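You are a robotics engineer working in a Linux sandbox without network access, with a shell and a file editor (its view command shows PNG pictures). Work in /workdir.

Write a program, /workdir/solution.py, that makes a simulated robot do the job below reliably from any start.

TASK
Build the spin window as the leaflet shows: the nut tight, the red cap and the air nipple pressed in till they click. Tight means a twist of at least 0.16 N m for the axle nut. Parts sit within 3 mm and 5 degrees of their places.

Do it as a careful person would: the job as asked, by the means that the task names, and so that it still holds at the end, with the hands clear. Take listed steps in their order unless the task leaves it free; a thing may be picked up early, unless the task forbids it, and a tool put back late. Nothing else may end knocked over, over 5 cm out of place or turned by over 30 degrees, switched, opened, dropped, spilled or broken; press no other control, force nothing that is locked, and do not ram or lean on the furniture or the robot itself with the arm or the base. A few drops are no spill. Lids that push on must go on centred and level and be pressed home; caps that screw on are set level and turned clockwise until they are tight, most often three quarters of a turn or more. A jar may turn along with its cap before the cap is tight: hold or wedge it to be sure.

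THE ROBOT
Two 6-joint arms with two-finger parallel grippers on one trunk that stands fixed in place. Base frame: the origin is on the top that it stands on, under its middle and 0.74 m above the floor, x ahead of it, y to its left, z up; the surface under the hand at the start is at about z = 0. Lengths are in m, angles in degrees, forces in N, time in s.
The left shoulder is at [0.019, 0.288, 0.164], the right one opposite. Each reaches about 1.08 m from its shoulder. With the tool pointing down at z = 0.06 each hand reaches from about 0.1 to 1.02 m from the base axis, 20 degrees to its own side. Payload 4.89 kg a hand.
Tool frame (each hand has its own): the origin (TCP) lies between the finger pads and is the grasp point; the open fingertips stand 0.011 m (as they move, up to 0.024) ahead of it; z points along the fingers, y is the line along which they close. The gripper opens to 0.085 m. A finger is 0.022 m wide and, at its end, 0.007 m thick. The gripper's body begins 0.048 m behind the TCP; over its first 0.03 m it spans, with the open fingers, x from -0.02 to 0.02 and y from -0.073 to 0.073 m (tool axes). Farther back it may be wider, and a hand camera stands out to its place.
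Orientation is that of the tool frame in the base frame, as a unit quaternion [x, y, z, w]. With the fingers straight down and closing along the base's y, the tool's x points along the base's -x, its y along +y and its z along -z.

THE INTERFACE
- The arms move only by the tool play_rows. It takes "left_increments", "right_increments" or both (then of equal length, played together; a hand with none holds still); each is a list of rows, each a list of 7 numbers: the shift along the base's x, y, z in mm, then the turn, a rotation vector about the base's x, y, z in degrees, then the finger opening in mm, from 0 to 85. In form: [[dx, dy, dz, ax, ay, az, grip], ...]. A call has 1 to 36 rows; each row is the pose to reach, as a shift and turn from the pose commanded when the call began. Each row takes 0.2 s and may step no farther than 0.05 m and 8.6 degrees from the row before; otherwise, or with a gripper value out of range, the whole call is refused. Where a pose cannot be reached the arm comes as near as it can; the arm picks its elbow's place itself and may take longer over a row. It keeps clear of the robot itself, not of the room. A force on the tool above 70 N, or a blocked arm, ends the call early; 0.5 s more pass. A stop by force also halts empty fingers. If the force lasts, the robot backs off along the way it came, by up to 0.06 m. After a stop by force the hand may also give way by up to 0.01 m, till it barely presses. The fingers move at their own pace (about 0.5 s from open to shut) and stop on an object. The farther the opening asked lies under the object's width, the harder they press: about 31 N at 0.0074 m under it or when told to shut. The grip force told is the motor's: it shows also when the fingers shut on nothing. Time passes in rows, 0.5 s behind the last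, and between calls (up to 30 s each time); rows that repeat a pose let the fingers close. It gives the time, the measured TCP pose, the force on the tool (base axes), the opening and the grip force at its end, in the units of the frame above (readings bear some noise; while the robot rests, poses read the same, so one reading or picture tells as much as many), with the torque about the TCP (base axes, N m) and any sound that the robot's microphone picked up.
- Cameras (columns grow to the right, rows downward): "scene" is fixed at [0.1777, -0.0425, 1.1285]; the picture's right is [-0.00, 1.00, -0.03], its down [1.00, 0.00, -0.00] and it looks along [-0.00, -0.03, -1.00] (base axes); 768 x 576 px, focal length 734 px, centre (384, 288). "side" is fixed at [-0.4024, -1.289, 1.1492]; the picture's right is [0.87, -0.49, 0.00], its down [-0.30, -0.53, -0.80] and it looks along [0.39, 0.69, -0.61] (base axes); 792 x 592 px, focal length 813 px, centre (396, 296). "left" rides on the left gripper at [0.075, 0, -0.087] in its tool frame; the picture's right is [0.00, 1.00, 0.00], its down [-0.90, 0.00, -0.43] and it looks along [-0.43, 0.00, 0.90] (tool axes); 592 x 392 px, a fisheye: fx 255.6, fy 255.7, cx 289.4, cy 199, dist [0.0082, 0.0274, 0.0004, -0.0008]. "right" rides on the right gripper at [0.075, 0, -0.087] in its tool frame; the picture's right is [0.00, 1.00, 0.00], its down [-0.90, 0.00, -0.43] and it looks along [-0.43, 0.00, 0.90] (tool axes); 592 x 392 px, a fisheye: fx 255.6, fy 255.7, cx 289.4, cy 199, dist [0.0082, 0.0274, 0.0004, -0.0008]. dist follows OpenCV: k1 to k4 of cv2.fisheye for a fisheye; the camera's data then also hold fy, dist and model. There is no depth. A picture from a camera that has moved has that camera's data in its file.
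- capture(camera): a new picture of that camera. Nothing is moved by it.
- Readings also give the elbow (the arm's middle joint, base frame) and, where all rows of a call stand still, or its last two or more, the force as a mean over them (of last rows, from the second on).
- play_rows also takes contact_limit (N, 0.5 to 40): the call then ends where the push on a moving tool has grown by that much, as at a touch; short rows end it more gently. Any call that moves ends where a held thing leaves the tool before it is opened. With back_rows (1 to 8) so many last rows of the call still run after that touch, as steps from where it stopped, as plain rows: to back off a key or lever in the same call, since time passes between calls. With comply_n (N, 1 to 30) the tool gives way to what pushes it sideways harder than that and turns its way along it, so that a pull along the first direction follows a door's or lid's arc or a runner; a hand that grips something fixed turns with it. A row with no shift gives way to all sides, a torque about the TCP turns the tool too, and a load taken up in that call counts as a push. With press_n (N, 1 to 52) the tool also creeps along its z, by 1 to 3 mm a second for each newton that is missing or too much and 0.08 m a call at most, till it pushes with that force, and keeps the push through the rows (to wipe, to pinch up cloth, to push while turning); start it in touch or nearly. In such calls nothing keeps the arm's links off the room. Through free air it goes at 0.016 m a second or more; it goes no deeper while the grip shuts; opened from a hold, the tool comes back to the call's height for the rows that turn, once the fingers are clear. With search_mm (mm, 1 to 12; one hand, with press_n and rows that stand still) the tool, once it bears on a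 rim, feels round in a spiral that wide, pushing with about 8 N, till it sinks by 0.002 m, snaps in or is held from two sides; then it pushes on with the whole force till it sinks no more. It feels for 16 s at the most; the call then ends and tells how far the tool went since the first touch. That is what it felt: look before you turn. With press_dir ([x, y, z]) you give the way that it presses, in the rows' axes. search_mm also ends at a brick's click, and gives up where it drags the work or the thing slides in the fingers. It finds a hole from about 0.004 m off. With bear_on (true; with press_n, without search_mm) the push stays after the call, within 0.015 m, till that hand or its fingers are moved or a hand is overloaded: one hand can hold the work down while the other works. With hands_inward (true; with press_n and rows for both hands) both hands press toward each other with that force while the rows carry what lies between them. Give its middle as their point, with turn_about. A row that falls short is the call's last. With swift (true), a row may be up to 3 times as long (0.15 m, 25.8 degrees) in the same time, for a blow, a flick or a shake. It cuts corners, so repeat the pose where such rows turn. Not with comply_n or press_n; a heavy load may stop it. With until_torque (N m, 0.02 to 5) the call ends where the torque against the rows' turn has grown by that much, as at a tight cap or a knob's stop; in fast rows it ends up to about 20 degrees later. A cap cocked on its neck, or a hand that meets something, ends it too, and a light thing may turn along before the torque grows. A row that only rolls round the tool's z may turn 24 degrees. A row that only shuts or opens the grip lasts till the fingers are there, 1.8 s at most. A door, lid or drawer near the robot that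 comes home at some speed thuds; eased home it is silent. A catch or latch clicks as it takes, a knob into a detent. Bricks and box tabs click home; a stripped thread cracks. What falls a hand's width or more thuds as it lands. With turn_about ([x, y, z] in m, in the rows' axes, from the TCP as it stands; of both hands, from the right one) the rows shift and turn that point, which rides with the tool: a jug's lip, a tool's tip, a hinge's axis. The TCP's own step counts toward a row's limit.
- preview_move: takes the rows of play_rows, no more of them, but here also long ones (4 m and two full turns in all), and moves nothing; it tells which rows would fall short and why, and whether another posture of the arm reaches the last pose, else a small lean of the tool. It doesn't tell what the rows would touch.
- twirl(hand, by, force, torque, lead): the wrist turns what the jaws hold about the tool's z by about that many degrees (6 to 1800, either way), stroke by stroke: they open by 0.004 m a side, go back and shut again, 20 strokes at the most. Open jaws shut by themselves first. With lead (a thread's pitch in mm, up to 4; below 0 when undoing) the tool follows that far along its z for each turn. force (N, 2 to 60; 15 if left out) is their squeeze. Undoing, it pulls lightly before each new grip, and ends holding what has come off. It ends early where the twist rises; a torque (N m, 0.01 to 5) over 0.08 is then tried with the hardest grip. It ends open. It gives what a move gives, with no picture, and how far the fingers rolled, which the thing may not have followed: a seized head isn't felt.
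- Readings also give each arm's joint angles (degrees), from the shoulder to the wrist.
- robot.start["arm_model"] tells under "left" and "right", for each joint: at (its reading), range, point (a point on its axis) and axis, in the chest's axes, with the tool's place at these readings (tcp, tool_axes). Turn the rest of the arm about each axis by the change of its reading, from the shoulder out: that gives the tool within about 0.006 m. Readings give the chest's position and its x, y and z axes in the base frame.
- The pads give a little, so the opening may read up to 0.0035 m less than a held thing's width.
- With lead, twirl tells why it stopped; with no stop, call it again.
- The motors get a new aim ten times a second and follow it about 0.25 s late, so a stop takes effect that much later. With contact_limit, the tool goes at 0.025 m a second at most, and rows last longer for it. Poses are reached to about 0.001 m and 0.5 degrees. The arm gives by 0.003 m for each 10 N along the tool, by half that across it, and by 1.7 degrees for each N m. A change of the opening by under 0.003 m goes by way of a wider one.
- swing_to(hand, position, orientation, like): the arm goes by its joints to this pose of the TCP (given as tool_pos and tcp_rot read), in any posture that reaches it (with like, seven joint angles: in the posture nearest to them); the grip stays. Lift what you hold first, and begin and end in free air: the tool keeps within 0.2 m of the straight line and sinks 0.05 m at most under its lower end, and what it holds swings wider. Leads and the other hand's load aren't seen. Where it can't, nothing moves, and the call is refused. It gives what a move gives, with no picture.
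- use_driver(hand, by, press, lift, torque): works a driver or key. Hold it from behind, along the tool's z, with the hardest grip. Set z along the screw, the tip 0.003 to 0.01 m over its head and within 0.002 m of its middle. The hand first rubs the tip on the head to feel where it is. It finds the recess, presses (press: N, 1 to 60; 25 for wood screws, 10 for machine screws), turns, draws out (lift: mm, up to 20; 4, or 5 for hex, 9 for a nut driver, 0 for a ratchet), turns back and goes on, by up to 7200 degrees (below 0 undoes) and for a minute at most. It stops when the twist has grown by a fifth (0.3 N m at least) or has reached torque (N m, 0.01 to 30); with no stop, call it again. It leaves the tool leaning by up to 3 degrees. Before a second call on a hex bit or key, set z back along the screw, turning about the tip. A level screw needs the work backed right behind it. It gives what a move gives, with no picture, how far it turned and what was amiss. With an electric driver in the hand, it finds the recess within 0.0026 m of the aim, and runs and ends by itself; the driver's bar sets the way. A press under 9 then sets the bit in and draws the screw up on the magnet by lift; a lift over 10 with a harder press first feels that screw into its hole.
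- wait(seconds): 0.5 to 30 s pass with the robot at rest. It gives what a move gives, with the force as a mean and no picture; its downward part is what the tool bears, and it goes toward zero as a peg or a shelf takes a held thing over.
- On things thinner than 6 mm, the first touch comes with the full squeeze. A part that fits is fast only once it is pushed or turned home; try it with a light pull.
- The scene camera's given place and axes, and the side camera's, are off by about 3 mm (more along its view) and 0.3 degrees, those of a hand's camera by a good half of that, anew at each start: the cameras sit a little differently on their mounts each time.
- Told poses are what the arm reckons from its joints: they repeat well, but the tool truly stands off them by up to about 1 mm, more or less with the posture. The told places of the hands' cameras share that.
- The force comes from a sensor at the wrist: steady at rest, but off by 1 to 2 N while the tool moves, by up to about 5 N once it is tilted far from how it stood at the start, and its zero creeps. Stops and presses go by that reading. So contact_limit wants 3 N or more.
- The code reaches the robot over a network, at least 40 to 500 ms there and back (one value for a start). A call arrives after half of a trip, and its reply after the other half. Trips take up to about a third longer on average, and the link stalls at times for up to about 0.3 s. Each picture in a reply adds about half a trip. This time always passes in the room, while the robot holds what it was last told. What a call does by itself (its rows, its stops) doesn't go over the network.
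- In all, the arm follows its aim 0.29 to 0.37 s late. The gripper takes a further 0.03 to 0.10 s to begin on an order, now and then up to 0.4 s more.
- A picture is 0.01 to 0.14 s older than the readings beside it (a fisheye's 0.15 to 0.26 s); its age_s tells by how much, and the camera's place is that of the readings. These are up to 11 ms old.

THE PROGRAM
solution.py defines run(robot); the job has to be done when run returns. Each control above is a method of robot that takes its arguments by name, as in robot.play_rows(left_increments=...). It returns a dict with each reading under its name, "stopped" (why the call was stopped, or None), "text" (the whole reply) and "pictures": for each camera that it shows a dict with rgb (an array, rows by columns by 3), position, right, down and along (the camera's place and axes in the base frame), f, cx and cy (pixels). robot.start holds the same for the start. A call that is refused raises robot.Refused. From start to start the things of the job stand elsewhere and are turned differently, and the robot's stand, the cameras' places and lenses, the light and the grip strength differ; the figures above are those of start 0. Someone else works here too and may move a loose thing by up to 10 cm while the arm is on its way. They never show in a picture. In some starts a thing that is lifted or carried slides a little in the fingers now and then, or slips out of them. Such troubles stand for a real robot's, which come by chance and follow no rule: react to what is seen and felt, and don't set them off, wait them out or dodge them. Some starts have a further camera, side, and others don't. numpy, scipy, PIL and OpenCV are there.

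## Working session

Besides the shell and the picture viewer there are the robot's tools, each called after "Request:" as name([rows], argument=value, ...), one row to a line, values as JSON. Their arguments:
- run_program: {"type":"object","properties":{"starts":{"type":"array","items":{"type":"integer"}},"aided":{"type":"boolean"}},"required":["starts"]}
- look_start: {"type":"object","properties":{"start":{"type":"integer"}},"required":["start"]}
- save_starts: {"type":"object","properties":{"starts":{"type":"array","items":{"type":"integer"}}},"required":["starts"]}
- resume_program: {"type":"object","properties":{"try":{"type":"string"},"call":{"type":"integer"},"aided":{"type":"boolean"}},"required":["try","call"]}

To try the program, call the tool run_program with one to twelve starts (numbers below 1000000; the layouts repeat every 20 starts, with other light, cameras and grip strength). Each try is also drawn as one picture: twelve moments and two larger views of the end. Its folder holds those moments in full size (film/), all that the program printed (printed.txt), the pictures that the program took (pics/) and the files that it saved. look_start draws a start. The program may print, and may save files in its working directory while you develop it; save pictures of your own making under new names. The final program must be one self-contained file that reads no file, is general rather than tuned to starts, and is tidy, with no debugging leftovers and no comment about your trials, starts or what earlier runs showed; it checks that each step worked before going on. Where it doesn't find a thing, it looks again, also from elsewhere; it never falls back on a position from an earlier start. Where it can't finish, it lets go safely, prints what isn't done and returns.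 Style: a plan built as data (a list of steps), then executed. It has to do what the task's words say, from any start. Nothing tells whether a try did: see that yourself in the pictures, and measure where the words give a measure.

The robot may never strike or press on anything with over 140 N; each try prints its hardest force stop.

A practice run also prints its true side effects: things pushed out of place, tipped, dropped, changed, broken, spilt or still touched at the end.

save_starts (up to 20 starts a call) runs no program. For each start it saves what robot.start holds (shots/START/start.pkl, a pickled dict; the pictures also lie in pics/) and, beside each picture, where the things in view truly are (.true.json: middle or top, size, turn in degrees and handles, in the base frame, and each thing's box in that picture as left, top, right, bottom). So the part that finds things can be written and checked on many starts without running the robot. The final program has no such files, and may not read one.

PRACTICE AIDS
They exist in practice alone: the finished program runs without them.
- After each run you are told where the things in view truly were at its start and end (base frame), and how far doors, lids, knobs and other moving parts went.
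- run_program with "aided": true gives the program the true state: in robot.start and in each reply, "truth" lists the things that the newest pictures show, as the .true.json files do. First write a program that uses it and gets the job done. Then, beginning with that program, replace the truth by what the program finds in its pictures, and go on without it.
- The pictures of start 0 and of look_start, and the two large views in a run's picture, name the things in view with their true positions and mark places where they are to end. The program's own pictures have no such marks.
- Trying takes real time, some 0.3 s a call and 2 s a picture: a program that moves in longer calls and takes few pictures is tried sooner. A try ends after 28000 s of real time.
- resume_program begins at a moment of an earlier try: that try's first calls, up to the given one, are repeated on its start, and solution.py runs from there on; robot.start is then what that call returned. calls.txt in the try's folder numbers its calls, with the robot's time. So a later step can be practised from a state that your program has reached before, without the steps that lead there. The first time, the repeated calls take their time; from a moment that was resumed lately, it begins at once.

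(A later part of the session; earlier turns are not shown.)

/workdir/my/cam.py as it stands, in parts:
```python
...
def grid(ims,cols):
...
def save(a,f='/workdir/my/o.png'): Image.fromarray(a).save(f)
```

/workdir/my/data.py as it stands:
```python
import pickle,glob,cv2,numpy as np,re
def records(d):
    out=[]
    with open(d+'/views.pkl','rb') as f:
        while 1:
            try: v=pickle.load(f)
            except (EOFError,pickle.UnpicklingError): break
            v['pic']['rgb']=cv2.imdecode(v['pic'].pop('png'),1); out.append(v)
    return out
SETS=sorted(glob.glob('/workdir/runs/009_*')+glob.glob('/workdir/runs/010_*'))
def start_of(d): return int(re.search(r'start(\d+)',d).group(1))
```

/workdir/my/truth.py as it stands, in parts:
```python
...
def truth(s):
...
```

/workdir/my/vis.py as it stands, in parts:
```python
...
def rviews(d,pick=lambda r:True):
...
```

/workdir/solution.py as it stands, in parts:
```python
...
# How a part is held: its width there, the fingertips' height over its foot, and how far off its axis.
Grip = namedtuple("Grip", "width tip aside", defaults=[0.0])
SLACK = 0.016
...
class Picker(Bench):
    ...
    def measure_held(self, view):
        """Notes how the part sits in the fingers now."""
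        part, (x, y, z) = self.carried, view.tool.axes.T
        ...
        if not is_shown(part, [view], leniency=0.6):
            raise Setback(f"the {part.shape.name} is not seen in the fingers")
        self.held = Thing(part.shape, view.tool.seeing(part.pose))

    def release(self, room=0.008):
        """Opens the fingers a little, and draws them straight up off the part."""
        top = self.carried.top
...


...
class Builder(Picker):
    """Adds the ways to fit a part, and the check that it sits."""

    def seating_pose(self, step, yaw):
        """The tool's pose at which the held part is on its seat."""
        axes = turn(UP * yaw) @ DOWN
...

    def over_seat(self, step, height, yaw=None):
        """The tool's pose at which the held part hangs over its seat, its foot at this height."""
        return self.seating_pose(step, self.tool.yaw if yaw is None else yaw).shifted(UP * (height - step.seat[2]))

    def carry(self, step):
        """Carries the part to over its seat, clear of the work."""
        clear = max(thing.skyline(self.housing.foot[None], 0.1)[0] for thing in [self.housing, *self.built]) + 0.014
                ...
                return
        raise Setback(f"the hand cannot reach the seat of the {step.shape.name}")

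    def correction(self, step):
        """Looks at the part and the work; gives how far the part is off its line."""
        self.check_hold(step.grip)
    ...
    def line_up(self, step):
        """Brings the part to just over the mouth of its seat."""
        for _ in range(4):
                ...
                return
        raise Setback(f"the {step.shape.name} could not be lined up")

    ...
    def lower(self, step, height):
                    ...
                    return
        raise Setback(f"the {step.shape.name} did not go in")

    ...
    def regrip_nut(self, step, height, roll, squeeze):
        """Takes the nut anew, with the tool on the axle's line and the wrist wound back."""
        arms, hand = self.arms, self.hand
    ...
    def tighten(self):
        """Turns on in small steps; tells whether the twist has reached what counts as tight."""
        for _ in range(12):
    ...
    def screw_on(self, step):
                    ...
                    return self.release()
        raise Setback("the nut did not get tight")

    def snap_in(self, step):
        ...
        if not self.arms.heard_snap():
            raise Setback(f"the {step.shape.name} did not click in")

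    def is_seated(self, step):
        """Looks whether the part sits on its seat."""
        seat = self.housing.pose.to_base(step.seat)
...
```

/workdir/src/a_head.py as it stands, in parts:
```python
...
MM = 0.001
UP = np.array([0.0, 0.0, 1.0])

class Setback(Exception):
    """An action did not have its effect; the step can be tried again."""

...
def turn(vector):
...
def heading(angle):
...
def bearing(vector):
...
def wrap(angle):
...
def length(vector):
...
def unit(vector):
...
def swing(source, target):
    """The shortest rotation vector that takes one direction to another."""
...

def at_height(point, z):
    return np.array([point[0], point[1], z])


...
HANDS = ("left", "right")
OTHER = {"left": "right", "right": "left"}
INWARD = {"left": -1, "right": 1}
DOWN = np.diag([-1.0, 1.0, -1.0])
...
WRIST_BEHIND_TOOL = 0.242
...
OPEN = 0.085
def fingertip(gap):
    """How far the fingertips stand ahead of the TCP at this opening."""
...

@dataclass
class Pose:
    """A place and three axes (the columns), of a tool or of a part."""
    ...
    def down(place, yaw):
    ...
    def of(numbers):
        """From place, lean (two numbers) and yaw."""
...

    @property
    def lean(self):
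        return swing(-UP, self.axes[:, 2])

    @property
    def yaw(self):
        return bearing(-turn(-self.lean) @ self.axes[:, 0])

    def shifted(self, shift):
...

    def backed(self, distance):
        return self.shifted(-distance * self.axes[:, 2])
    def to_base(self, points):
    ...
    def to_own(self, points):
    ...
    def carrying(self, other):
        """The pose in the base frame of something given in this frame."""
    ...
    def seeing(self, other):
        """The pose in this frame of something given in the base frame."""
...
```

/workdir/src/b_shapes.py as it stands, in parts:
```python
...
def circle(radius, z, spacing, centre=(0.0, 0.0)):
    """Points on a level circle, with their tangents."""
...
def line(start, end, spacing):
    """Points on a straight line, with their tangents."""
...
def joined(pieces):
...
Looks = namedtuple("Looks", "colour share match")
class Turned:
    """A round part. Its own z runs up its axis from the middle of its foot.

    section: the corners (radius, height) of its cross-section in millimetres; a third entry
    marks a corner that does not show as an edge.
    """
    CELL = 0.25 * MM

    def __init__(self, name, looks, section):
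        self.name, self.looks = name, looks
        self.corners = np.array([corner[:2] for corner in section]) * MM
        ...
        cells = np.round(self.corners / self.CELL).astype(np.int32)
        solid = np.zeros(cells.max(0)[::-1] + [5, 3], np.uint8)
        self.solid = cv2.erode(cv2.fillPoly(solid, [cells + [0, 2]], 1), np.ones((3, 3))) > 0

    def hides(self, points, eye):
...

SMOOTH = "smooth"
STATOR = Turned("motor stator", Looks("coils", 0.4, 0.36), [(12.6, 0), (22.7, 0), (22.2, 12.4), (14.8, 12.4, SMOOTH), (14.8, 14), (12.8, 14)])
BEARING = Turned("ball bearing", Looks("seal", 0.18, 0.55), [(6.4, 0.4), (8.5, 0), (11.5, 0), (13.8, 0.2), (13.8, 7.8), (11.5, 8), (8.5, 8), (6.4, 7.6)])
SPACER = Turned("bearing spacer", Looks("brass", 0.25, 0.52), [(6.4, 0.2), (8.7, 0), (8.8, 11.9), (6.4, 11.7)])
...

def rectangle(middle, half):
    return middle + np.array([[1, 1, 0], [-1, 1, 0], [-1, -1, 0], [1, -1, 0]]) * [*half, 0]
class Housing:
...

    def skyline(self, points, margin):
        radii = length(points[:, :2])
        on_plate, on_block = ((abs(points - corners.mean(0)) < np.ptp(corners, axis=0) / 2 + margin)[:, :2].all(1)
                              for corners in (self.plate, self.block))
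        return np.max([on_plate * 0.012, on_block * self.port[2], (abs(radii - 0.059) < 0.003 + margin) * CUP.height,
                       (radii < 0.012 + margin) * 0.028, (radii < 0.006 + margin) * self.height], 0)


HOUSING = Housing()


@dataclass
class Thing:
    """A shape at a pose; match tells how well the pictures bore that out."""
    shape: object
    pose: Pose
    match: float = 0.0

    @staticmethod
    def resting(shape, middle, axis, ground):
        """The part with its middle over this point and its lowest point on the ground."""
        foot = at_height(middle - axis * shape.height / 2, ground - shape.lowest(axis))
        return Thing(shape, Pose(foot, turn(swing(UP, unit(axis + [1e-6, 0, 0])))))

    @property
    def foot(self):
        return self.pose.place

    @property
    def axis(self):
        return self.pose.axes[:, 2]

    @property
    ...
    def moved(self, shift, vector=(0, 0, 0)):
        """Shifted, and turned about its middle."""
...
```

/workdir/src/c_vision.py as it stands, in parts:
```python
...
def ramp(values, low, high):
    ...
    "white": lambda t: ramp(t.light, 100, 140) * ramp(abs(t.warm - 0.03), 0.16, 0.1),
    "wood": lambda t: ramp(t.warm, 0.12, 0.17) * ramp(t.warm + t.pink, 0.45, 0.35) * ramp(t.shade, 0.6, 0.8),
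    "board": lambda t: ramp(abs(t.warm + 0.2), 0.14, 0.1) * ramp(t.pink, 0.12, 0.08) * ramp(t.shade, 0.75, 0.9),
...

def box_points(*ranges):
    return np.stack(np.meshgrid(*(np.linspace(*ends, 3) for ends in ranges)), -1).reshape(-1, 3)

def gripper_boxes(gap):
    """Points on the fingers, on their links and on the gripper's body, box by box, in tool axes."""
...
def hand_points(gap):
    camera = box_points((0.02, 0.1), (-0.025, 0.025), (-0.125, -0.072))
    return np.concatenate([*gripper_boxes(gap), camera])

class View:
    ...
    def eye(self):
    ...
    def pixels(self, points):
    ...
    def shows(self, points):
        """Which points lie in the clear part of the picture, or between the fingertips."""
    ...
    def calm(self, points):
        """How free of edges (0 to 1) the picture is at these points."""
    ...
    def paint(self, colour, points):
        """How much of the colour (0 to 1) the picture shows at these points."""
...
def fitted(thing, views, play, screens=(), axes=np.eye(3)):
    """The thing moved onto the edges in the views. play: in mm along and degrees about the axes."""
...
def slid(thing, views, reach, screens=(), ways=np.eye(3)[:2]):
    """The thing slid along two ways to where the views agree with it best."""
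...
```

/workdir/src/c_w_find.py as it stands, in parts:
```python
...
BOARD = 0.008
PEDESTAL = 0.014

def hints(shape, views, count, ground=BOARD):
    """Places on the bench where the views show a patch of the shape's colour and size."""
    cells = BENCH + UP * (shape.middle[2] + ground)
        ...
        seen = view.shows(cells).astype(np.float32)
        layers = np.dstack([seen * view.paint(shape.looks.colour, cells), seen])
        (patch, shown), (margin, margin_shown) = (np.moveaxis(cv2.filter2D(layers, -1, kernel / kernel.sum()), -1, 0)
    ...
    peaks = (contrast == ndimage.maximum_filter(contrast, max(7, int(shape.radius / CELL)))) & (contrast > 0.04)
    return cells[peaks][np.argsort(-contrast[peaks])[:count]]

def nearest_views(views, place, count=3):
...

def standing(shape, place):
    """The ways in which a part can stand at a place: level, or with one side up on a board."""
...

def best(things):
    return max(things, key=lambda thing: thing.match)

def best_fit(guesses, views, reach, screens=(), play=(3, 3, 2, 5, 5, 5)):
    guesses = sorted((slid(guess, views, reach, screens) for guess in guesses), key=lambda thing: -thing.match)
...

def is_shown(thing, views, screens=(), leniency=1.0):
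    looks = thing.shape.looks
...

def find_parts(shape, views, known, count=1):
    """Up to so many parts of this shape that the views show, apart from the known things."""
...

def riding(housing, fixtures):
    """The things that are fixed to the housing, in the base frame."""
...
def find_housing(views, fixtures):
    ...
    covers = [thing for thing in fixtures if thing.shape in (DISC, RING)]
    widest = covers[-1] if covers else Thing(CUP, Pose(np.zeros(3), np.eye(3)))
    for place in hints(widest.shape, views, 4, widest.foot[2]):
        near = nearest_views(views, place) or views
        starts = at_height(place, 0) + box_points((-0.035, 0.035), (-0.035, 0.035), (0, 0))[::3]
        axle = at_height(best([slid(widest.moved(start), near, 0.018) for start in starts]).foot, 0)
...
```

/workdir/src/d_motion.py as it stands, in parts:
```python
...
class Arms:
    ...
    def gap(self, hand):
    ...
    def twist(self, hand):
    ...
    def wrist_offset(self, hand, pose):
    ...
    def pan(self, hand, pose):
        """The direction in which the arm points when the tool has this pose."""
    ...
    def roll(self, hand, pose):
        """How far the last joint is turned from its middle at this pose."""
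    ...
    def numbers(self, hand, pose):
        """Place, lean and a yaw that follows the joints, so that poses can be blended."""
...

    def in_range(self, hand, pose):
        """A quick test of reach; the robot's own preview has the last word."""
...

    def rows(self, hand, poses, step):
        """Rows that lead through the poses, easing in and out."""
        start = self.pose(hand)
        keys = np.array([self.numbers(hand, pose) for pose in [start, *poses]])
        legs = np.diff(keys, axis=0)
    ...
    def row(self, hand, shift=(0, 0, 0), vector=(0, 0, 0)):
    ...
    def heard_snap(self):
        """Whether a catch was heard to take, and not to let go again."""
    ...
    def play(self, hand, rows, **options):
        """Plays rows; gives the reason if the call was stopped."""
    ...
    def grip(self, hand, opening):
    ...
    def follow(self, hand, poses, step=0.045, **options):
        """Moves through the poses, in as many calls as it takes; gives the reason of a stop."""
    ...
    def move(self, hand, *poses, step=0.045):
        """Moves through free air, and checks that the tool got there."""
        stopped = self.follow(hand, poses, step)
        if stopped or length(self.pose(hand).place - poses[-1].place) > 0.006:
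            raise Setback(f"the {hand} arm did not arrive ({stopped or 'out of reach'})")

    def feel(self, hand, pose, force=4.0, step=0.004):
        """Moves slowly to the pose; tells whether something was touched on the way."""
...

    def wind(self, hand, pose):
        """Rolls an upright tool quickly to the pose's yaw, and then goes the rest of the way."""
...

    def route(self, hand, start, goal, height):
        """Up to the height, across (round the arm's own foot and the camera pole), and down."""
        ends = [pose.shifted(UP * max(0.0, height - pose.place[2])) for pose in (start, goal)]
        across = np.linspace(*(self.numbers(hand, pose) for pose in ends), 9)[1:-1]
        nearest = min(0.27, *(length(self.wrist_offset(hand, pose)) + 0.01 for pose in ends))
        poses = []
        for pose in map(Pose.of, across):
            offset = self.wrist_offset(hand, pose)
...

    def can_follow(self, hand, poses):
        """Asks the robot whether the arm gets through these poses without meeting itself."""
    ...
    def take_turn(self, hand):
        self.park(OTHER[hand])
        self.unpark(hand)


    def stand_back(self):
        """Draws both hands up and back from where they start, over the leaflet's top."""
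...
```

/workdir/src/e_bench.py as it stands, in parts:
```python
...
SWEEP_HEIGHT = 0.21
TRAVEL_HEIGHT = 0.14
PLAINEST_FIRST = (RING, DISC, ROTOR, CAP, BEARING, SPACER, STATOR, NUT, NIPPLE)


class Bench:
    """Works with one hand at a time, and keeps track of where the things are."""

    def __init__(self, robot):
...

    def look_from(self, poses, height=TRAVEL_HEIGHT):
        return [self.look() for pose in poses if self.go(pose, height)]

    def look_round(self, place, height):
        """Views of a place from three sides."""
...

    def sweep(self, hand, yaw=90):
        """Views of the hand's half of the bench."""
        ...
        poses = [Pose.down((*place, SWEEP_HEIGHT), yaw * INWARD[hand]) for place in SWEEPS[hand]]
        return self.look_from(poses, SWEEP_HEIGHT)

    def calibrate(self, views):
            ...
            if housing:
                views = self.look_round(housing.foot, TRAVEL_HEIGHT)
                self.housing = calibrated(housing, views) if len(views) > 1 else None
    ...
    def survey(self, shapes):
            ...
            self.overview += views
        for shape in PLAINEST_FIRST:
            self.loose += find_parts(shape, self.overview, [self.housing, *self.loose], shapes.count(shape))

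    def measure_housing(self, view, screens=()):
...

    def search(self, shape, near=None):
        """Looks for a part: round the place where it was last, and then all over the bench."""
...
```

```bash
cd /workdir; cat my/truth.py; python - <<'E'
import sys; sys.path.insert(0,'my')
from truth import truth
import numpy as np, collections
names=collections.Counter()
P='motor stator,ball bearing,bearing spacer,rotor,glass disc,axle nut,hub cap,guard ring,air nipple'.split(',')
for s in range(20):
    T=truth(s); T=list(T.values()) if isinstance(T,dict) else T
    L=[t for t in T if 'leaf' in t['name'] or 'instr' in t['name']]
    for t in T: names[t['name']]+=1
    if L:
        l=L[0]; c=np.array(l.get('centre',l.get('top')))
        d=sorted((round(np.linalg.norm((np.array(t['centre'])-c)[:2]),3),t['name'],t['centre'][:2]) for t in T if t['name'] in P)[0]
        print(s,c,l['size'],l['yaw'],l.get('tilt'),l.get('foot_top_z'),d, 'maxx',max(t['centre'][0] for t in T if t['name'] in P))
print(names)
E
```

```text
import json,glob,pickle
def truth(s):
    out={}
    for f in sorted(glob.glob(f'/workdir/shots/{s}/pics/*.true.json')):
        for t in json.load(open(f))['things']:
            out[(t['name'],tuple(t['centre']))]=t
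    return list(out.values())
if __name__=='__main__':
    names=['window housing','motor stator','ball bearing','bearing spacer','rotor','glass disc','guard ring','axle nut','hub cap','air nipple','leaflet']
    for n in names:
        print(n)
        print('  '+' | '.join(f"{s}:"+','.join(f"{int(t['centre'][0]*1000)} {int(t['centre'][1]*1000)} z{int(t['foot_top_z'][0]*1000)}"+(f" y{t['yaw']:.0f}" if n in('window housing','leaflet') else '')+(f" T{t['tilt']}" if t['tilt'] else '') for t in truth(s) if t['name']==n) for s in range(20)))
        print('  sizes',set(tuple(t['size']) for s in range(20) for t in truth(s) if t['name']==n))
    print(set(t['name'] for s in range(20) for t in truth(s)))
0 [ 0.557 -0.079  0.133] [0.42, 0.193, 0.265] -86.0 0 [0.0, 0.265] (np.float64(0.291), 'glass disc', [0.319, -0.247]) maxx 0.319
1 [ 0.574 -0.109  0.133] [0.42, 0.193, 0.265] -93.0 0 [0.0, 0.265] (np.float64(0.239), 'glass disc', [0.371, -0.236]) maxx 0.407
2 [ 0.636 -0.03   0.133] [0.42, 0.193, 0.265] -97.0 0 [0.0, 0.265] (np.float64(0.249), 'air nipple', [0.418, 0.091]) maxx 0.418
3 [ 0.638 -0.068  0.133] [0.42, 0.193, 0.265] -94.0 0 [0.0, 0.265] (np.float64(0.18), 'hub cap', [0.463, -0.108]) maxx 0.463
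4 [ 0.634 -0.029  0.133] [0.42, 0.193, 0.265] -90.0 0 [0.0, 0.265] (np.float64(0.176), 'hub cap', [0.46, -0.055]) maxx 0.484
5 [ 0.549 -0.083  0.133] [0.42, 0.193, 0.265] -95.0 0 [0.0, 0.265] (np.float64(0.243), 'rotor', [0.385, 0.096]) maxx 0.385
6 [0.648 0.062 0.133] [0.42, 0.193, 0.265] -96.0 0 [0.0, 0.265] (np.float64(0.156), 'axle nut', [0.493, 0.045]) maxx 0.493
7 [ 0.582 -0.001  0.133] [0.42, 0.193, 0.265] -89.0 0 [0.0, 0.265] (np.float64(0.23), 'air nipple', [0.424, 0.166]) maxx 0.424
8 [ 0.556 -0.046  0.133] [0.42, 0.193, 0.265] -85.0 0 [0.0, 0.265] (np.float64(0.168), 'axle nut', [0.395, 0.001]) maxx 0.41
9 [0.583 0.088 0.133] [0.42, 0.193, 0.265] -90.0 0 [0.0, 0.265] (np.float64(0.158), 'axle nut', [0.44, 0.021]) maxx 0.44
10 [ 0.653 -0.126  0.133] [0.42, 0.193, 0.265] -87.0 0 [0.0, 0.265] (np.float64(0.234), 'air nipple', [0.445, -0.019]) maxx 0.445
11 [0.592 0.009 0.133] [0.42, 0.193, 0.265] -93.0 0 [0.0, 0.265] (np.float64(0.298), 'glass disc', [0.367, -0.186]) maxx 0.367
12 [0.589 0.031 0.133] [0.42, 0.193, 0.265] -90.0 0 [0.0, 0.265] (np.float64(0.344), 'bearing spacer', [0.305, 0.225]) maxx 0.415
13 [ 0.643 -0.026  0.133] [0.42, 0.193, 0.265] -89.0 0 [0.0, 0.265] (np.float64(0.301), 'air nipple', [0.367, 0.093]) maxx 0.426
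14 [0.599 0.08  0.133] [0.42, 0.193, 0.265] -91.0 0 [0.0, 0.265] (np.float64(0.204), 'air nipple', [0.396, 0.062]) maxx 0.454
15 [0.599 0.041 0.133] [0.42, 0.193, 0.265] -90.0 0 [0.0, 0.265] (np.float64(0.166), 'axle nut', [0.433, 0.029]) maxx 0.433
16 [0.653 0.091 0.133] [0.42, 0.193, 0.265] -95.0 0 [0.0, 0.265] (np.float64(0.222), 'rotor', [0.433, 0.058]) maxx 0.433
17 [0.593 0.033 0.133] [0.42, 0.193, 0.265] -89.0 0 [0.0, 0.265] (np.float64(0.329), 'bearing spacer', [0.307, 0.195]) maxx 0.383
18 [ 0.586 -0.105  0.133] [0.42, 0.193, 0.265] -94.0 0 [0.0, 0.265] (np.float64(0.183), 'air nipple', [0.405, -0.133]) maxx 0.459
19 [ 0.611 -0.04   0.133] [0.42, 0.193, 0.265] -91.0 0 [0.0, 0.265] (np.float64(0.177), 'hub cap', [0.458, 0.048]) maxx 0.458
Counter({'ball bearing': 40, 'window housing': 20, 'motor stator': 20, 'bearing spacer': 20, 'glass disc': 20, 'guard ring': 20, 'hub cap': 20, 'air nipple': 20, 'leaflet': 20, 'grey t-shirt': 20, 'rotor': 19, 'axle nut': 19, 'blue t-shirt': 19, 'glass board': 17, 'motor board': 15, 'end mill board': 3, 'setting block': 1, 'collet board': 1, 'collet nut': 1})
```

View /workdir/start0/pics/000_side.png

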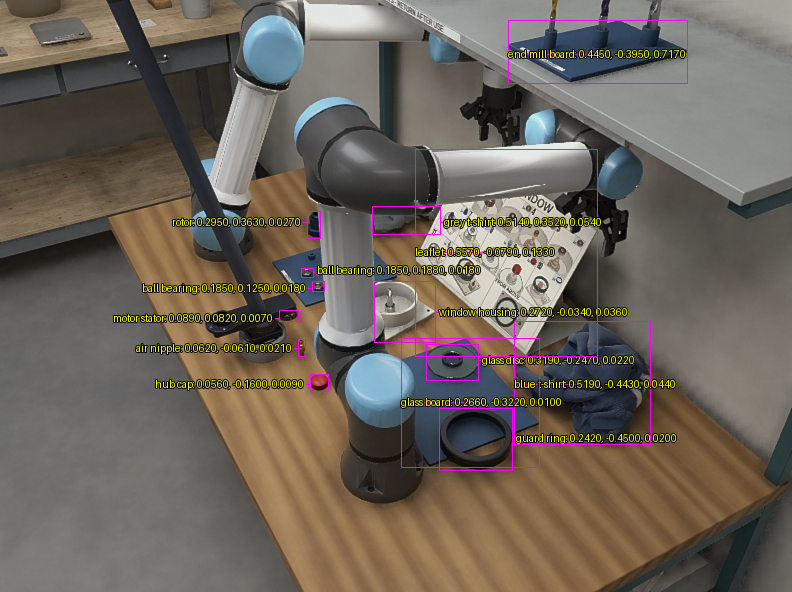

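```bash
cd /workdir; grep -h "preview" runs/01[0-2]_*/log.txt runs/009_*/log.txt 2>/dev/null| grep -o "row [0-9]*: [a-z '’]*;" | sed 's/.*: //' | sort | uniq -c; awk '/>do motor stator/,/>do ball/' runs/012_start48/log.txt | grep -v -e wait -e '>measure' -e capture| cut -c1-190 | sed -n '46,75p'; cat > my/t14.py <<'E'
from vis import *
V=rviews('012_start48',lambda r:110<r['n']<160)
ims=[cv2.putText(v.picture['rgb'].copy(),str(v.n),(10,30),0,1,(0,255,0),2) for v in V][3:9]
save(grid([cv2.resize(i,None,fx=.75,fy=.75,interpolation=cv2.INTER_AREA) for i in ims],3))
E
python my/t14.py
```

```text
     69 the arm would meet the other arm;
      2 the arm would meet the robot's body;
    >search motor stator 
  #129 preview every row is in reach 
  #130 t=189.4 play l 8x[-3.1, -20.2, 70.0, -0.2, 0.3, -55.0, 61.0]  -> [90.8, -39.9, 209.5] F [-0.3, -0.4, -1.1] Tz 0.0 g 60.7 0.0
  #133 preview every row is in reach 
  #134 t=195.0 play l 13x[23.3, 16.5, 0.3, 0.1, -0.0, 89.8, 61.0]  -> [114.3, -23.9, 210.1] F [-0.8, -0.8, -0.8] Tz 0.03 g 60.7 0.1
  #137 preview every row is in reach 
  #138 t=200.3 play l 12x[-12.9, 22.6, 0.0, 0.1, 0.2, 80.1, 61.0]  -> [101.6, -0.6, 210.3] F [-0.1, -1.1, -1.1] Tz 0.01 g 60.7 0.2
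    <search motor stator foot [ 96.13 -20.24  -0.96] tilt 9.9 m 0.46 
    >go_over motor stator foot [ 96.13 -20.24  -0.96] tilt 9.9 m 0.46  
  #141 preview every row is in reach 
  #142 t=210.9 play l 36x[-6.3, -18.7, -69.1, -0.7, -0.7, -281.0, 61.0]  -> [95.1, -19.5, 141.2] F [-0.4, 0.5, -1.1] Tz 0.02 g 60.7 0.1
  #143 t=212.0 play l 1x[-0.1, -0.3, -1.0, 0.0, 0.0, -4.0, 61.0]  -> [95.0, -20.3, 140.2] F [-0.1, -0.2, -0.8] Tz 0.03 g 60.7 0.1
  #146 t=215.6 play l 4x[-7.6, 2.9, -89.9, -3.1, -9.7, -0.3, 61.0]  -> [87.9, -17.3, 50.1] F [-1.2, -0.5, 0.1] Tz 0.03 g 60.7 0.1
  #149 preview every row is in reach 
   <close_in motor stator foot [ 95.05 -20.34  -0.  ] tilt 0.0 m 0.61 
  #150 t=219.4 play l 3x[7.2, -3.1, -6.1, 3.2, 9.3, 0.0, 61.0]  -> [94.6, -19.8, 44.0] F [-0.7, -0.3, -0.4] Tz 0.05 g 60.7 0.1
  #151 t=221.5 play l 6x[0.4, -0.5, -17.0, 0.0, 0.1, 0.1, 61.0] {'contact_limit': 4.0} -> [94.5, -20.6, 26.9] F [-0.7, -0.1, 0.2] Tz 0.04 g 60.7 0.0
  #152 t=222.9 play l 2x[0.0, 0.0, 0.0, 0.0, 0.0, 0.0, 37.0]  -> [94.5, -20.5, 26.9] F [-0.1, -0.5, 0.7] Tz 0.03 g 45.9 23.0
  #153 t=224.6 play l 4x[-0.1, -0.0, 25.0, -0.0, 0.0, -0.0, 37.0]  -> [94.5, -20.5, 52.6] F [-0.2, -0.2, -1.7] Tz 0.03 g 45.9 22.9
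  >lower motor stator 0.0120
   >line_up motor stator
    >carry motor stator
  #154 preview every row is in reach 
  #155 t=230.8 play l 25x[140.8, -8.6, 60.3, 0.1, 0.2, 170.5, 37.0]  -> [235.2, -29.2, 112.2] F [-1.0, -0.6, -0.9] Tz 0.01 g 45.9 23.2
    >correction motor stator
      TRUE motor stator [235.0, -30.0, 92.0] [0.085, 0.1] tilt 0 yaw -72.0
    HELD motor stator was [ 0.31 -0.44 26.9 ] [ 0.08 -0.01] m 0.00 firm [-0.16 -0.08 26.79] [ 0.23 -0.05] m 0.61 loose [-0.02  0.01 26.26] [ 1.1  -0.53] m 0.61 col 0.84
     <measure_housing 0.0003 window housing foot [234.6  -29.22   0.  ] tilt 0.0 m 0.83
    <correction 0.0005 
  #158 t=233.8 play l 1x[-0.5, -0.0, -5.0, 0.2, -0.2, -0.0, 37.0]  -> [235.1, -28.8, 107.1] F [-0.8, 0.0, -1.3] Tz 0.03 g 45.9 23.0
```

View /workdir/my/o.png

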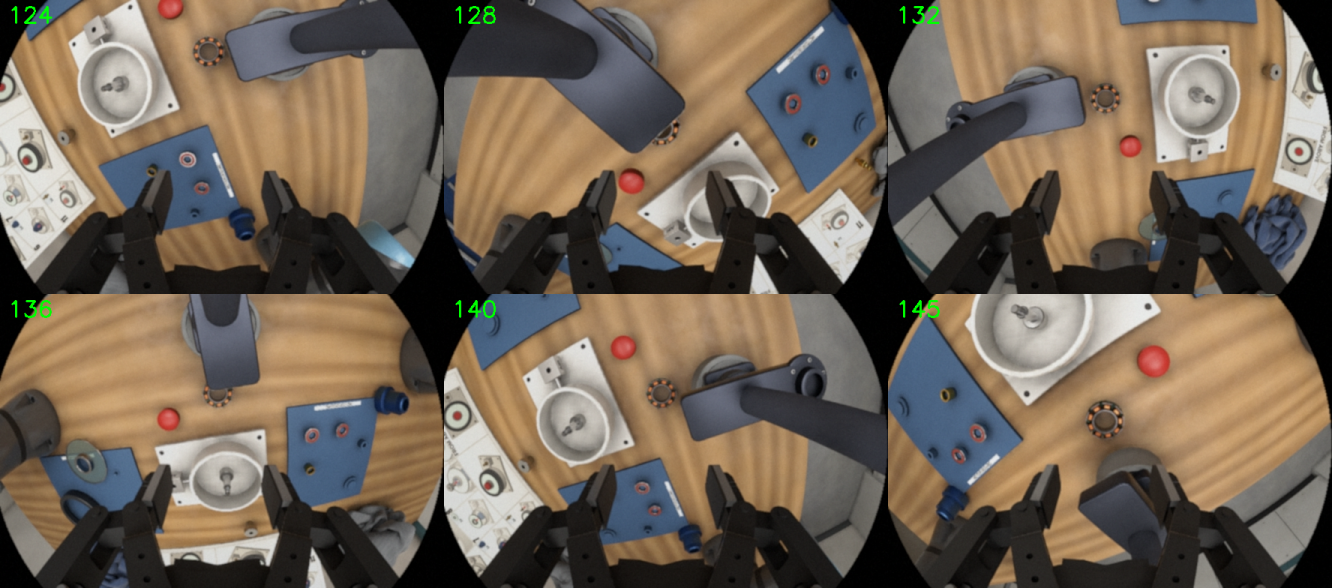

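```bash
cd /workdir; cat > my/t14.py <<'E'
from vis import *
from scipy.optimize import least_squares
V={v.n:v for v in rviews('012_start48',lambda r:110<r['n']<160)}
for obs in ({128:(243,103),140:(236,104),124:(224,32),136:(260,92)},{128:(193,155),140:(247,148),124:(234,83),136:(206,96)},{128:(243,103),140:(247,148),124:(234,83),136:(260,92)},{128:(193,155),140:(236,104),124:(224,32),136:(206,96)}):
    r=least_squares(lambda p:np.concatenate([V[n].pixels(p)-np.array(x)/.75 for n,x in obs.items()]),[0.05,0,0.1]); print(r.x*1000,r.cost)
E
python my/t14.py; python - <<'E'
import sys; sys.path.insert(0,'/workdir/my')
from truth import truth
P='motor stator,ball bearing,bearing spacer,rotor,glass disc,axle nut,hub cap,guard ring,air nipple'.split(',')
print([(s,t['name'][-5:],int(t['centre'][0]*1000),int(t['centre'][1]*1000)) for s in range(20) for t in truth(s) if t['name'] in P and t['centre'][0]<0.13])
print([(int(t['centre'][0]*1000),int(t['centre'][1]*1000)) for s in range(20) for t in truth(s) if t['name']=='guard ring'])
print([(int(t['centre'][0]*1000),int(t['centre'][1]*1000),int(t['yaw'])) for s in range(20) for t in truth(s) if t['name']=='window housing'])
E
grep -h -B3 "robot's body" runs/0*/log.txt | cut -c1-200 | head
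```

```text
[82.03  8.57 19.46] 2001.2886922161272
[ 69.8   -3.12 139.21] 1838.211250549408
[76.05 27.33 95.45] 24.750591260568765
[ 72.91 -25.45 102.93] 16.495761025896847
[(0, 'tator', 89, 82), (0, 'b cap', 56, -160), (0, 'ipple', 62, -61), (5, 'tator', 82, 132), (5, 'e nut', 109, -107), (8, 'tator', 106, 51), (8, 'b cap', 122, -106), (11, 'rotor', 126, 185), (12, 'e nut', 116, 131), (15, 'b cap', 100, -54), (17, 'b cap', 109, -135)]
[(242, -450), (363, -563), (396, -462), (371, -496), (402, -427), (231, -465), (351, -349), (256, -350), (306, -408), (325, -290), (395, -437), (346, -370), (345, -253), (349, -463), (278, -402), (321, -421), (369, -331), (275, -385), (332, -468), (311, -395)]
[(272, -34, -167), (168, -132, -174), (230, -18, 1), (334, -104, -94), (332, -49, 96), (283, -86, -20), (340, 61, -87), (327, 14, -26), (235, -50, -90), (307, 39, -2), (321, -101, 88), (292, -4, -161), (312, 58, 154), (368, -50, 121), (282, -3, -82), (276, -6, -81), (255, 55, -75), (300, -1, 10), (249, -63, -7), (235, -20, -13)]
move [0.5 0.5 0.3] left [0.4997, 0.4996, 0.3004] F [0.5, -0.3, -0.3] T [0.03, 0.08, 0.01] gap 0.0852 0.1 t 3.5 None []
move [ 0.42 -0.42  0.25] right [0.4202, -0.4206, 0.2496] F [0.2, 0.6, 0.0] T [-0.08, 0.03, 0.01] gap 0.0852 0.0 t 5.1 None []
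0.02 [251, 251, 251, 251, 251, 251, 245, 245, 251, 251, 251] right hand would fall short: row 16, 17, 18, 19, 20, 21, 22, 23, 24, 25, 26, 27, 28, 29, 30, 31, 32, 33, 34, 35 (row 16: the arm would meet
0.06 [251, 209, 209, 209, 215, 221, 209, 209, 209, 209, 209] right hand would fall short: row 23, 24, 25, 26, 27, 28, 29, 30, 31, 32, 33, 34, 35 (row 23: the arm would meet the robot's body; short by 
0.12 [251, 203, 209, 197, 197, 203, 191, 203, 203, 197, 185] right hand would fall short: row 27, 28, 29, 30, 31, 32, 33, 34, 35 (row 27: the arm would meet the robot's body; short by 0.003 m and 1.0 
0.18 [251, 185, 191, 185, 167, 161, 173, 185, 191, 185, 167] right hand would fall short: row 30, 31, 32, 33, 34, 35 (row 30: the arm would meet the robot's body; short by 0.007 m and 2.0 degrees; no 
0.25 [251, 155, 155, 149, 149, 149, 149, 149, 155, 149, 149] right hand would fall short: row 33, 34, 35 (row 33: the arm would meet the robot's body; short by 0.003 m and 2.0 degrees; no clear postur
0.33 [251, 149, 149, 149, 149, 149, 143, 143, 143, 143, 143] right hand would fall short: row 34, 35 (row 34: the arm would meet the robot's body; short by 0.008 m and 5.0 degrees; another posture of 
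--
  #79 t=102.4 play l 36x[-696.2, 654.0, 129.9, 0.2, 0.1, 58.0, 85.0]  -> [-380.2, 695.3, 270.4] F [-0.2, 0.0, 0.6] Tz -0.01 g 85.2 0.1
```

```bash
cd /workdir; mkdir -p my/old1 && cp src/*.py my/old1/; python - <<'E'
import re
p='src/b_shapes.py'; s=open(p).read()
s=s.replace('''    section: the corners (radius, height) of its cross-section in millimetres; a third entry
    marks a corner that does not show as an edge.
    """''','''    tilts: how far its axis may be off the vertical where it is propped up or has fallen over.
    section: the corners (radius, height) of its cross-section in millimetres; a third entry
    marks a corner that does not show as an edge.
    """''')
s=s.replace('''    def __init__(self, name, looks, section):
        self.name, self.looks = name, looks''','''    def __init__(self, name, looks, tilts, section):
        self.name, self.looks, self.tilts = name, looks, tilts''')
s=s.replace('''        solid = np.zeros(cells.max(0)[::-1] + [5, 3], np.uint8)
        self.solid = cv2.erode(cv2.fillPoly(solid, [cells + [0, 2]], 1), np.ones((3, 3))) > 0
''','''        solid = cv2.fillPoly(np.zeros(cells.max(0)[::-1] + [5, 3], np.uint8), [cells + [0, 2]], 1)
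        self.solid = cv2.erode(solid, np.ones((3, 3))) > 0
        self.tops = (solid.T * (np.arange(len(solid)) - 2)).max(1) * self.CELL
''')
a=s.index('\n\nSMOOTH = '); b=s.index('def rectangle')
s=s[:a]+'''
    def skyline(self, points, margin):
        radii = np.arange(len(self.tops)) * self.CELL
        return (self.tops * (abs(length(points[:, None, :2]) - radii) < margin + self.CELL)).max(1)


SOFT = "soft"
STATOR = Turned("motor stator", Looks("coils", 0.4, 0.36), (13, 35, 90), [
    (12.6, 0), (22.7, 0), (22.2, 12.4), (14.8, 12.4, SOFT), (14.8, 14), (12.8, 14)])
BEARING = Turned("ball bearing", Looks("seal", 0.18, 0.55), (20, 40, 90), [
    (6.4, 0.4), (8.5, 0), (11.5, 0), (13.8, 0.2), (13.8, 7.8), (11.5, 8), (8.5, 8), (6.4, 7.6)])
SPACER = Turned("bearing spacer", Looks("brass", 0.25, 0.52), (90,), [
    (6.4, 0.2), (8.7, 0), (8.8, 11.9), (6.4, 11.7)])
ROTOR = Turned("rotor", Looks("blue", 0.2, 0.48), (11, 30, 90, 102), [
    (23.5, 0), (27.4, 0), (27.4, 17), (21, 20.3), (21, 45.9), (16, 45.9), (16, 52.5, SOFT), (14.6, 54.8),
    (10.7, 54.8), (10.7, 43, SOFT), (14.2, 43, SOFT), (14.2, 17), (23.5, 15, SOFT)])
DISC = Turned("glass disc", Looks("glass", 0.15, 0.52), (5, 15, 25, 180), [
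    (16.7, 0), (22, 0), (22, 1.2, SOFT), (53, 1.2), (53.3, 5.8), (22, 5.3), (21.8, 14.8), (16.7, 13.8)])
NUT = Turned("axle nut", Looks("steel", 0.4, 0.46), (20, 75, 90, 180), [
    (4.2, 0), (8.7, 0), (8.7, 19.5), (14.2, 19.5), (14.2, 31.5), (4, 31.5)])
CAP = Turned("hub cap", Looks("red", 0.55, 0.55), (16, 90, 180), [
    (0, 11, SOFT), (15.5, 11, SOFT), (15.5, 0), (17.9, 0), (17.9, 13), (10, 16.8, SOFT), (0, 18, SOFT)])
RING = Turned("guard ring", Looks("black", 0.45, 0.58), (5, 15, 25, 180), [
    (62.5, 0, SOFT), (66.8, 0), (67, 22.2), (61, 24, SOFT), (55.7, 22.6), (55, 8.5), (62.5, 8.5, SOFT)])
NIPPLE = Turned("air nipple", Looks("brass", 0.3, 0.28), (80, 90, 100), [
    (0, 0, SOFT), (3.9, 0), (3.9, 14), (7.3, 14.3), (7.1, 25.7), (4.5, 26, SOFT), (4.5, 41, SOFT),
    (4.1, 41.8), (2.1, 41.8), (2.1, 30, SOFT), (0, 30, SOFT)])
CUP = Turned("cup", Looks("white", 0.4, 0.4), (), [(56, 12, SOFT), (61.9, 12, SOFT), (61.9, 48.9), (56, 48.9)])
AXLE = Turned("axle", None, (), [(0, 12), (12, 12), (12, 28), (6, 28), (6, 55), (4, 55), (4, 72), (0, 72)])


'''+s[b:]
a=s.index('def rectangle'); b=s.index('@dataclass\nclass Thing')
s=s[:a]+'''class Box:
    """A box on the bench, given by the middle of its top and half its length and width."""

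    def __init__(self, middle, half):
        self.middle, self.half = np.array(middle), np.array([*half, 0.0])
        self.corners = self.middle + np.array([[1, 1, 0], [-1, 1, 0], [-1, -1, 0], [1, -1, 0]]) * self.half
        self.size = length(self.half)

    def skyline(self, points, margin):
        return self.middle[2] * (abs(points - self.middle) < self.half + margin)[:, :2].all(1)

    def hides(self, points, eye):
        rise = (self.middle[2] - points[:, 2]) / (eye[2] - points[:, 2])
        return (rise > 0.01) & (self.skyline(points + rise[:, None] * (eye - points), 0.6 * MM) > 0)


class Housing:
    """The housing. Its origin lies under the axle, and its x runs toward the air port."""
    name, looks = "window housing", Looks("white", 0.3, 0.6)
    plate = Box((0.020, 0.0, 0.0105), (0.0945, 0.0695))
    port = Box((0.094, 0.0, 0.0336), (0.0159, 0.0158))
    holes = Box((0.020, 0.0, 0.0121), (0.084, 0.058)).corners
    middle, size, radius = plate.middle, plate.size, 0.07

    def hides(self, points, eye):
        return CUP.hides(points, eye) | AXLE.hides(points, eye) | self.port.hides(points, eye)

    def outline(self, eye, spacing):
        pieces = [circle(radius, z, 2 * spacing) for radius, z in CUP.edges]
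        pieces.append(circle(0.004, self.port.middle[2], spacing / 2, self.port.middle[:2]))
        pieces += [circle(0.0035, hole[2], spacing / 2, hole[:2]) for hole in self.holes]
        for box in (self.plate, self.port):
            pieces += [line(*ends, 3 * spacing) for ends in zip(box.corners, np.roll(box.corners, -1, 0))]
        points, tangents = joined(pieces)
        seen = ~self.hides(points, eye)
        return points[seen], tangents[seen]

    def surface(self, eye):
        steps = np.linspace(-0.9, 0.9, 15)
        return self.middle + np.stack(np.meshgrid(steps, steps, 0), -1).reshape(-1, 3) * self.plate.half

    def skyline(self, points, margin):
        floor = 0.012 * (self.plate.skyline(points, margin) > 0)
        return np.max([floor, *(piece.skyline(points, margin) for piece in (self.port, CUP, AXLE))], 0)


HOUSING = Housing()


'''+s[b:]
s=s.replace("Pose(foot, turn(swing(UP, unit(axis + [1e-6, 0, 0])))))","Pose(foot, tilted(axis)))")
a=s.index('\n    def skyline(self, points, margin):\n        """How high')
s=s[:a]+'''    def skyline(self, points, margin):
        """How high the thing stands at these points, or within the margin of them."""
        if self.tilt > 3:
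            return self.top * (level_distance(points, self.middle) < self.shape.size + margin)
        tops = self.shape.skyline(self.pose.to_own(points), margin)
        return (tops + self.foot[2]) * (tops > 0)


ORIGIN = Pose(np.zeros(3), np.eye(3))
CAMERA_STAND = [Thing(Box((-0.01, 0.0, 0.103), (0.086, 0.028)), ORIGIN), Thing(Box(UP, (0.02, 0.02)), ORIGIN)]
'''
s=s.replace("return (rise > 0.01) & (self.skyline","return (0.01 < rise) & (rise < 1) & (self.skyline")
open(p,'w').write(s)

p='src/a_head.py'; s=open(p).read()
s=s.replace('''def at_height(point, z):
    return np.array([point[0], point[1], z])
''','''def tilted(axis):
    """The base's axes, swung so that z runs along this axis."""
    return turn(swing(UP, unit(axis + [1e-6, 0, 0])))


def at_height(point, z):
    return np.array([point[0], point[1], z])


def level_distance(points, other):
    return length((points - other)[..., :2])


def box_points(*ranges):
    """Three points along each range, in all their combinations."""
    return np.stack(np.meshgrid(*(np.unique(np.linspace(*ends, 3)) for ends in ranges)), -1).reshape(-1, 3)
''')
open(p,'w').write(s)

p='src/c_vision.py'; s=open(p).read()
a=s.index('def box_points'); b=s.index('def gripper_boxes')
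s=s[:a]+s[b:]
s=s.replace('''    return np.concatenate([*gripper_boxes(gap), camera])''','''    wrist = [circle(0.04, z, 0.02)[0] for z in (-0.08, -0.16, -0.24)]
    return np.concatenate([*gripper_boxes(gap), camera, *wrist])''')
s=s.replace('''    "wood": lambda''','''    "dark": lambda t: ramp(t.shade, 0.85, 0.6),
    "wood": lambda''')
open(p,'w').write(s)

p='src/d_motion.py'; s=open(p).read()
a=s.index('    def in_range'); b=s.index('    def rows')
s=s[:a]+'''    def within_reach(self, hand, pose):
        """The pose moved, if need be, to where it is neither too near the arm's foot nor too far off."""
        offset = self.wrist_offset(hand, pose)
        height = pose.backed(WRIST_BEHIND_TOOL).place[2] - WRIST_BEHIND_TOOL
        nearest = np.interp(height, [-0.05, 0.02, 0.06], [0.32, 0.26, 0.225])
        farthest = np.interp(height, [0.03, 0.15, 0.3], [0.905, 0.88, 0.81])
        return pose.shifted(unit(offset) * np.clip(length(offset), nearest, farthest) - offset)

    def in_range(self, hand, pose):
        """A quick test of reach; the robot's own preview has the last word."""
        behind_pole = pose.place[0] < 0.11 and pose.place[1] * INWARD[hand] > 0
        reached = length(self.within_reach(hand, pose).place - pose.place) < MM
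        return reached and not behind_pole and abs(self.roll(hand, pose)) < 160

    def in_free_air(self, hand, pose):
        """The pose moved, if need be, so that the hand can turn clear of the pole and the arm's foot."""
        pose = pose.shifted([max(0.0, min(0.14, 0.3 - abs(pose.place[1])) - pose.place[0]), 0, 0])
        offset = self.wrist_offset(hand, pose)
        return self.within_reach(hand, pose.shifted(unit(offset) * max(0.0, 0.26 - length(offset))))

'''+s[b:]
a=s.index('    def route'); b=s.index('    def can_follow')
s=s[:a]+'''    def route(self, hand, start, goal, height):
        """Up to the height, across through free air, and down."""
        ends = [self.within_reach(hand, pose.raised(height)) for pose in (start, goal)]
        across = np.linspace(*(self.numbers(hand, pose) for pose in ends), 9)[1:-1]
        return [ends[0], *(self.in_free_air(hand, Pose.of(numbers)) for numbers in across), ends[1], goal]

'''+s[b:]
s=s.replace('''        stopped = self.follow(hand, poses, step)
        if stopped or length(self.pose(hand).place - poses[-1].place) > 0.006:
            raise Setback(f"the {hand} arm did not arrive ({stopped or 'out of reach'})")
''','''        for way in (poses, poses[-1:]):
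            stopped = self.follow(hand, way, step)
            if stopped:
                raise Setback(f"the {hand} arm was stopped ({stopped})")
            if length(self.pose(hand).place - way[-1].place) < 0.004:
                return
        raise Setback(f"the {hand} arm did not arrive")
''')
s=s.replace('''    def wind(self''','''    def press(self, hand, force, **options):
        """Pushes straight down with the force for a moment."""
        self.play(hand, [self.row(hand)] * 8, press_n=force, press_dir=[0, 0, -1], **options)

    def wind(self''')
s=s.replace('''        self.unpark(hand)


    def stand_back''','''        self.unpark(hand)

    def stand_back''')
s=s.replace('''            start = self.pose(hand)
            self.move(hand, start.shifted(UP * max(0.0, 0.3 - start.place[2])), self.circling(hand, 0))''','''            self.move(hand, self.pose(hand).raised(0.3), self.circling(hand, 0))''')
open(p,'w').write(s)

p='src/a_head.py'; s=open(p).read()
s=s.replace('''    def backed(self''','''    def raised(self, height):
        """Lifted to this height, unless it is higher."""
        return self.shifted(UP * max(0.0, height - self.place[2]))

    def backed(self''')
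open(p,'w').write(s)

p='src/c_w_find.py'; s=open(p).read()
s=s.replace('''def hints(shape, views, count, ground=BOARD):
    """Places on the bench where the views show a patch of the shape's colour and size."""''','''def hints(shape, colour, views, ground):
    """Places where the views show a patch of the colour and of the shape's size, the plainest first."""''')
s=s.replace("view.paint(shape.looks.colour, cells)","view.paint(colour, cells)").replace("np.argsort(-contrast[peaks])[:count]]","np.argsort(-contrast[peaks])]")
a=s.index('def standing'); b=s.index('def best(')
s=s[:a]+'''def postures(shape, place, tilts, grounds):
    """The part at a place, tilted by each of the angles to all sides, on each of the grounds."""
    axes = [turn(tilt * way) @ UP for tilt in tilts
            for way in heading(np.arange(0.0, 360, 360 if tilt % 180 == 0 else 60 if tilt < 15 else 24))]
    return [Thing.resting(shape, place, axis, ground) for axis in axes for ground in grounds]


'''+s[b:]
a=s.index('def best_fit'); b=s.index('def is_shown')
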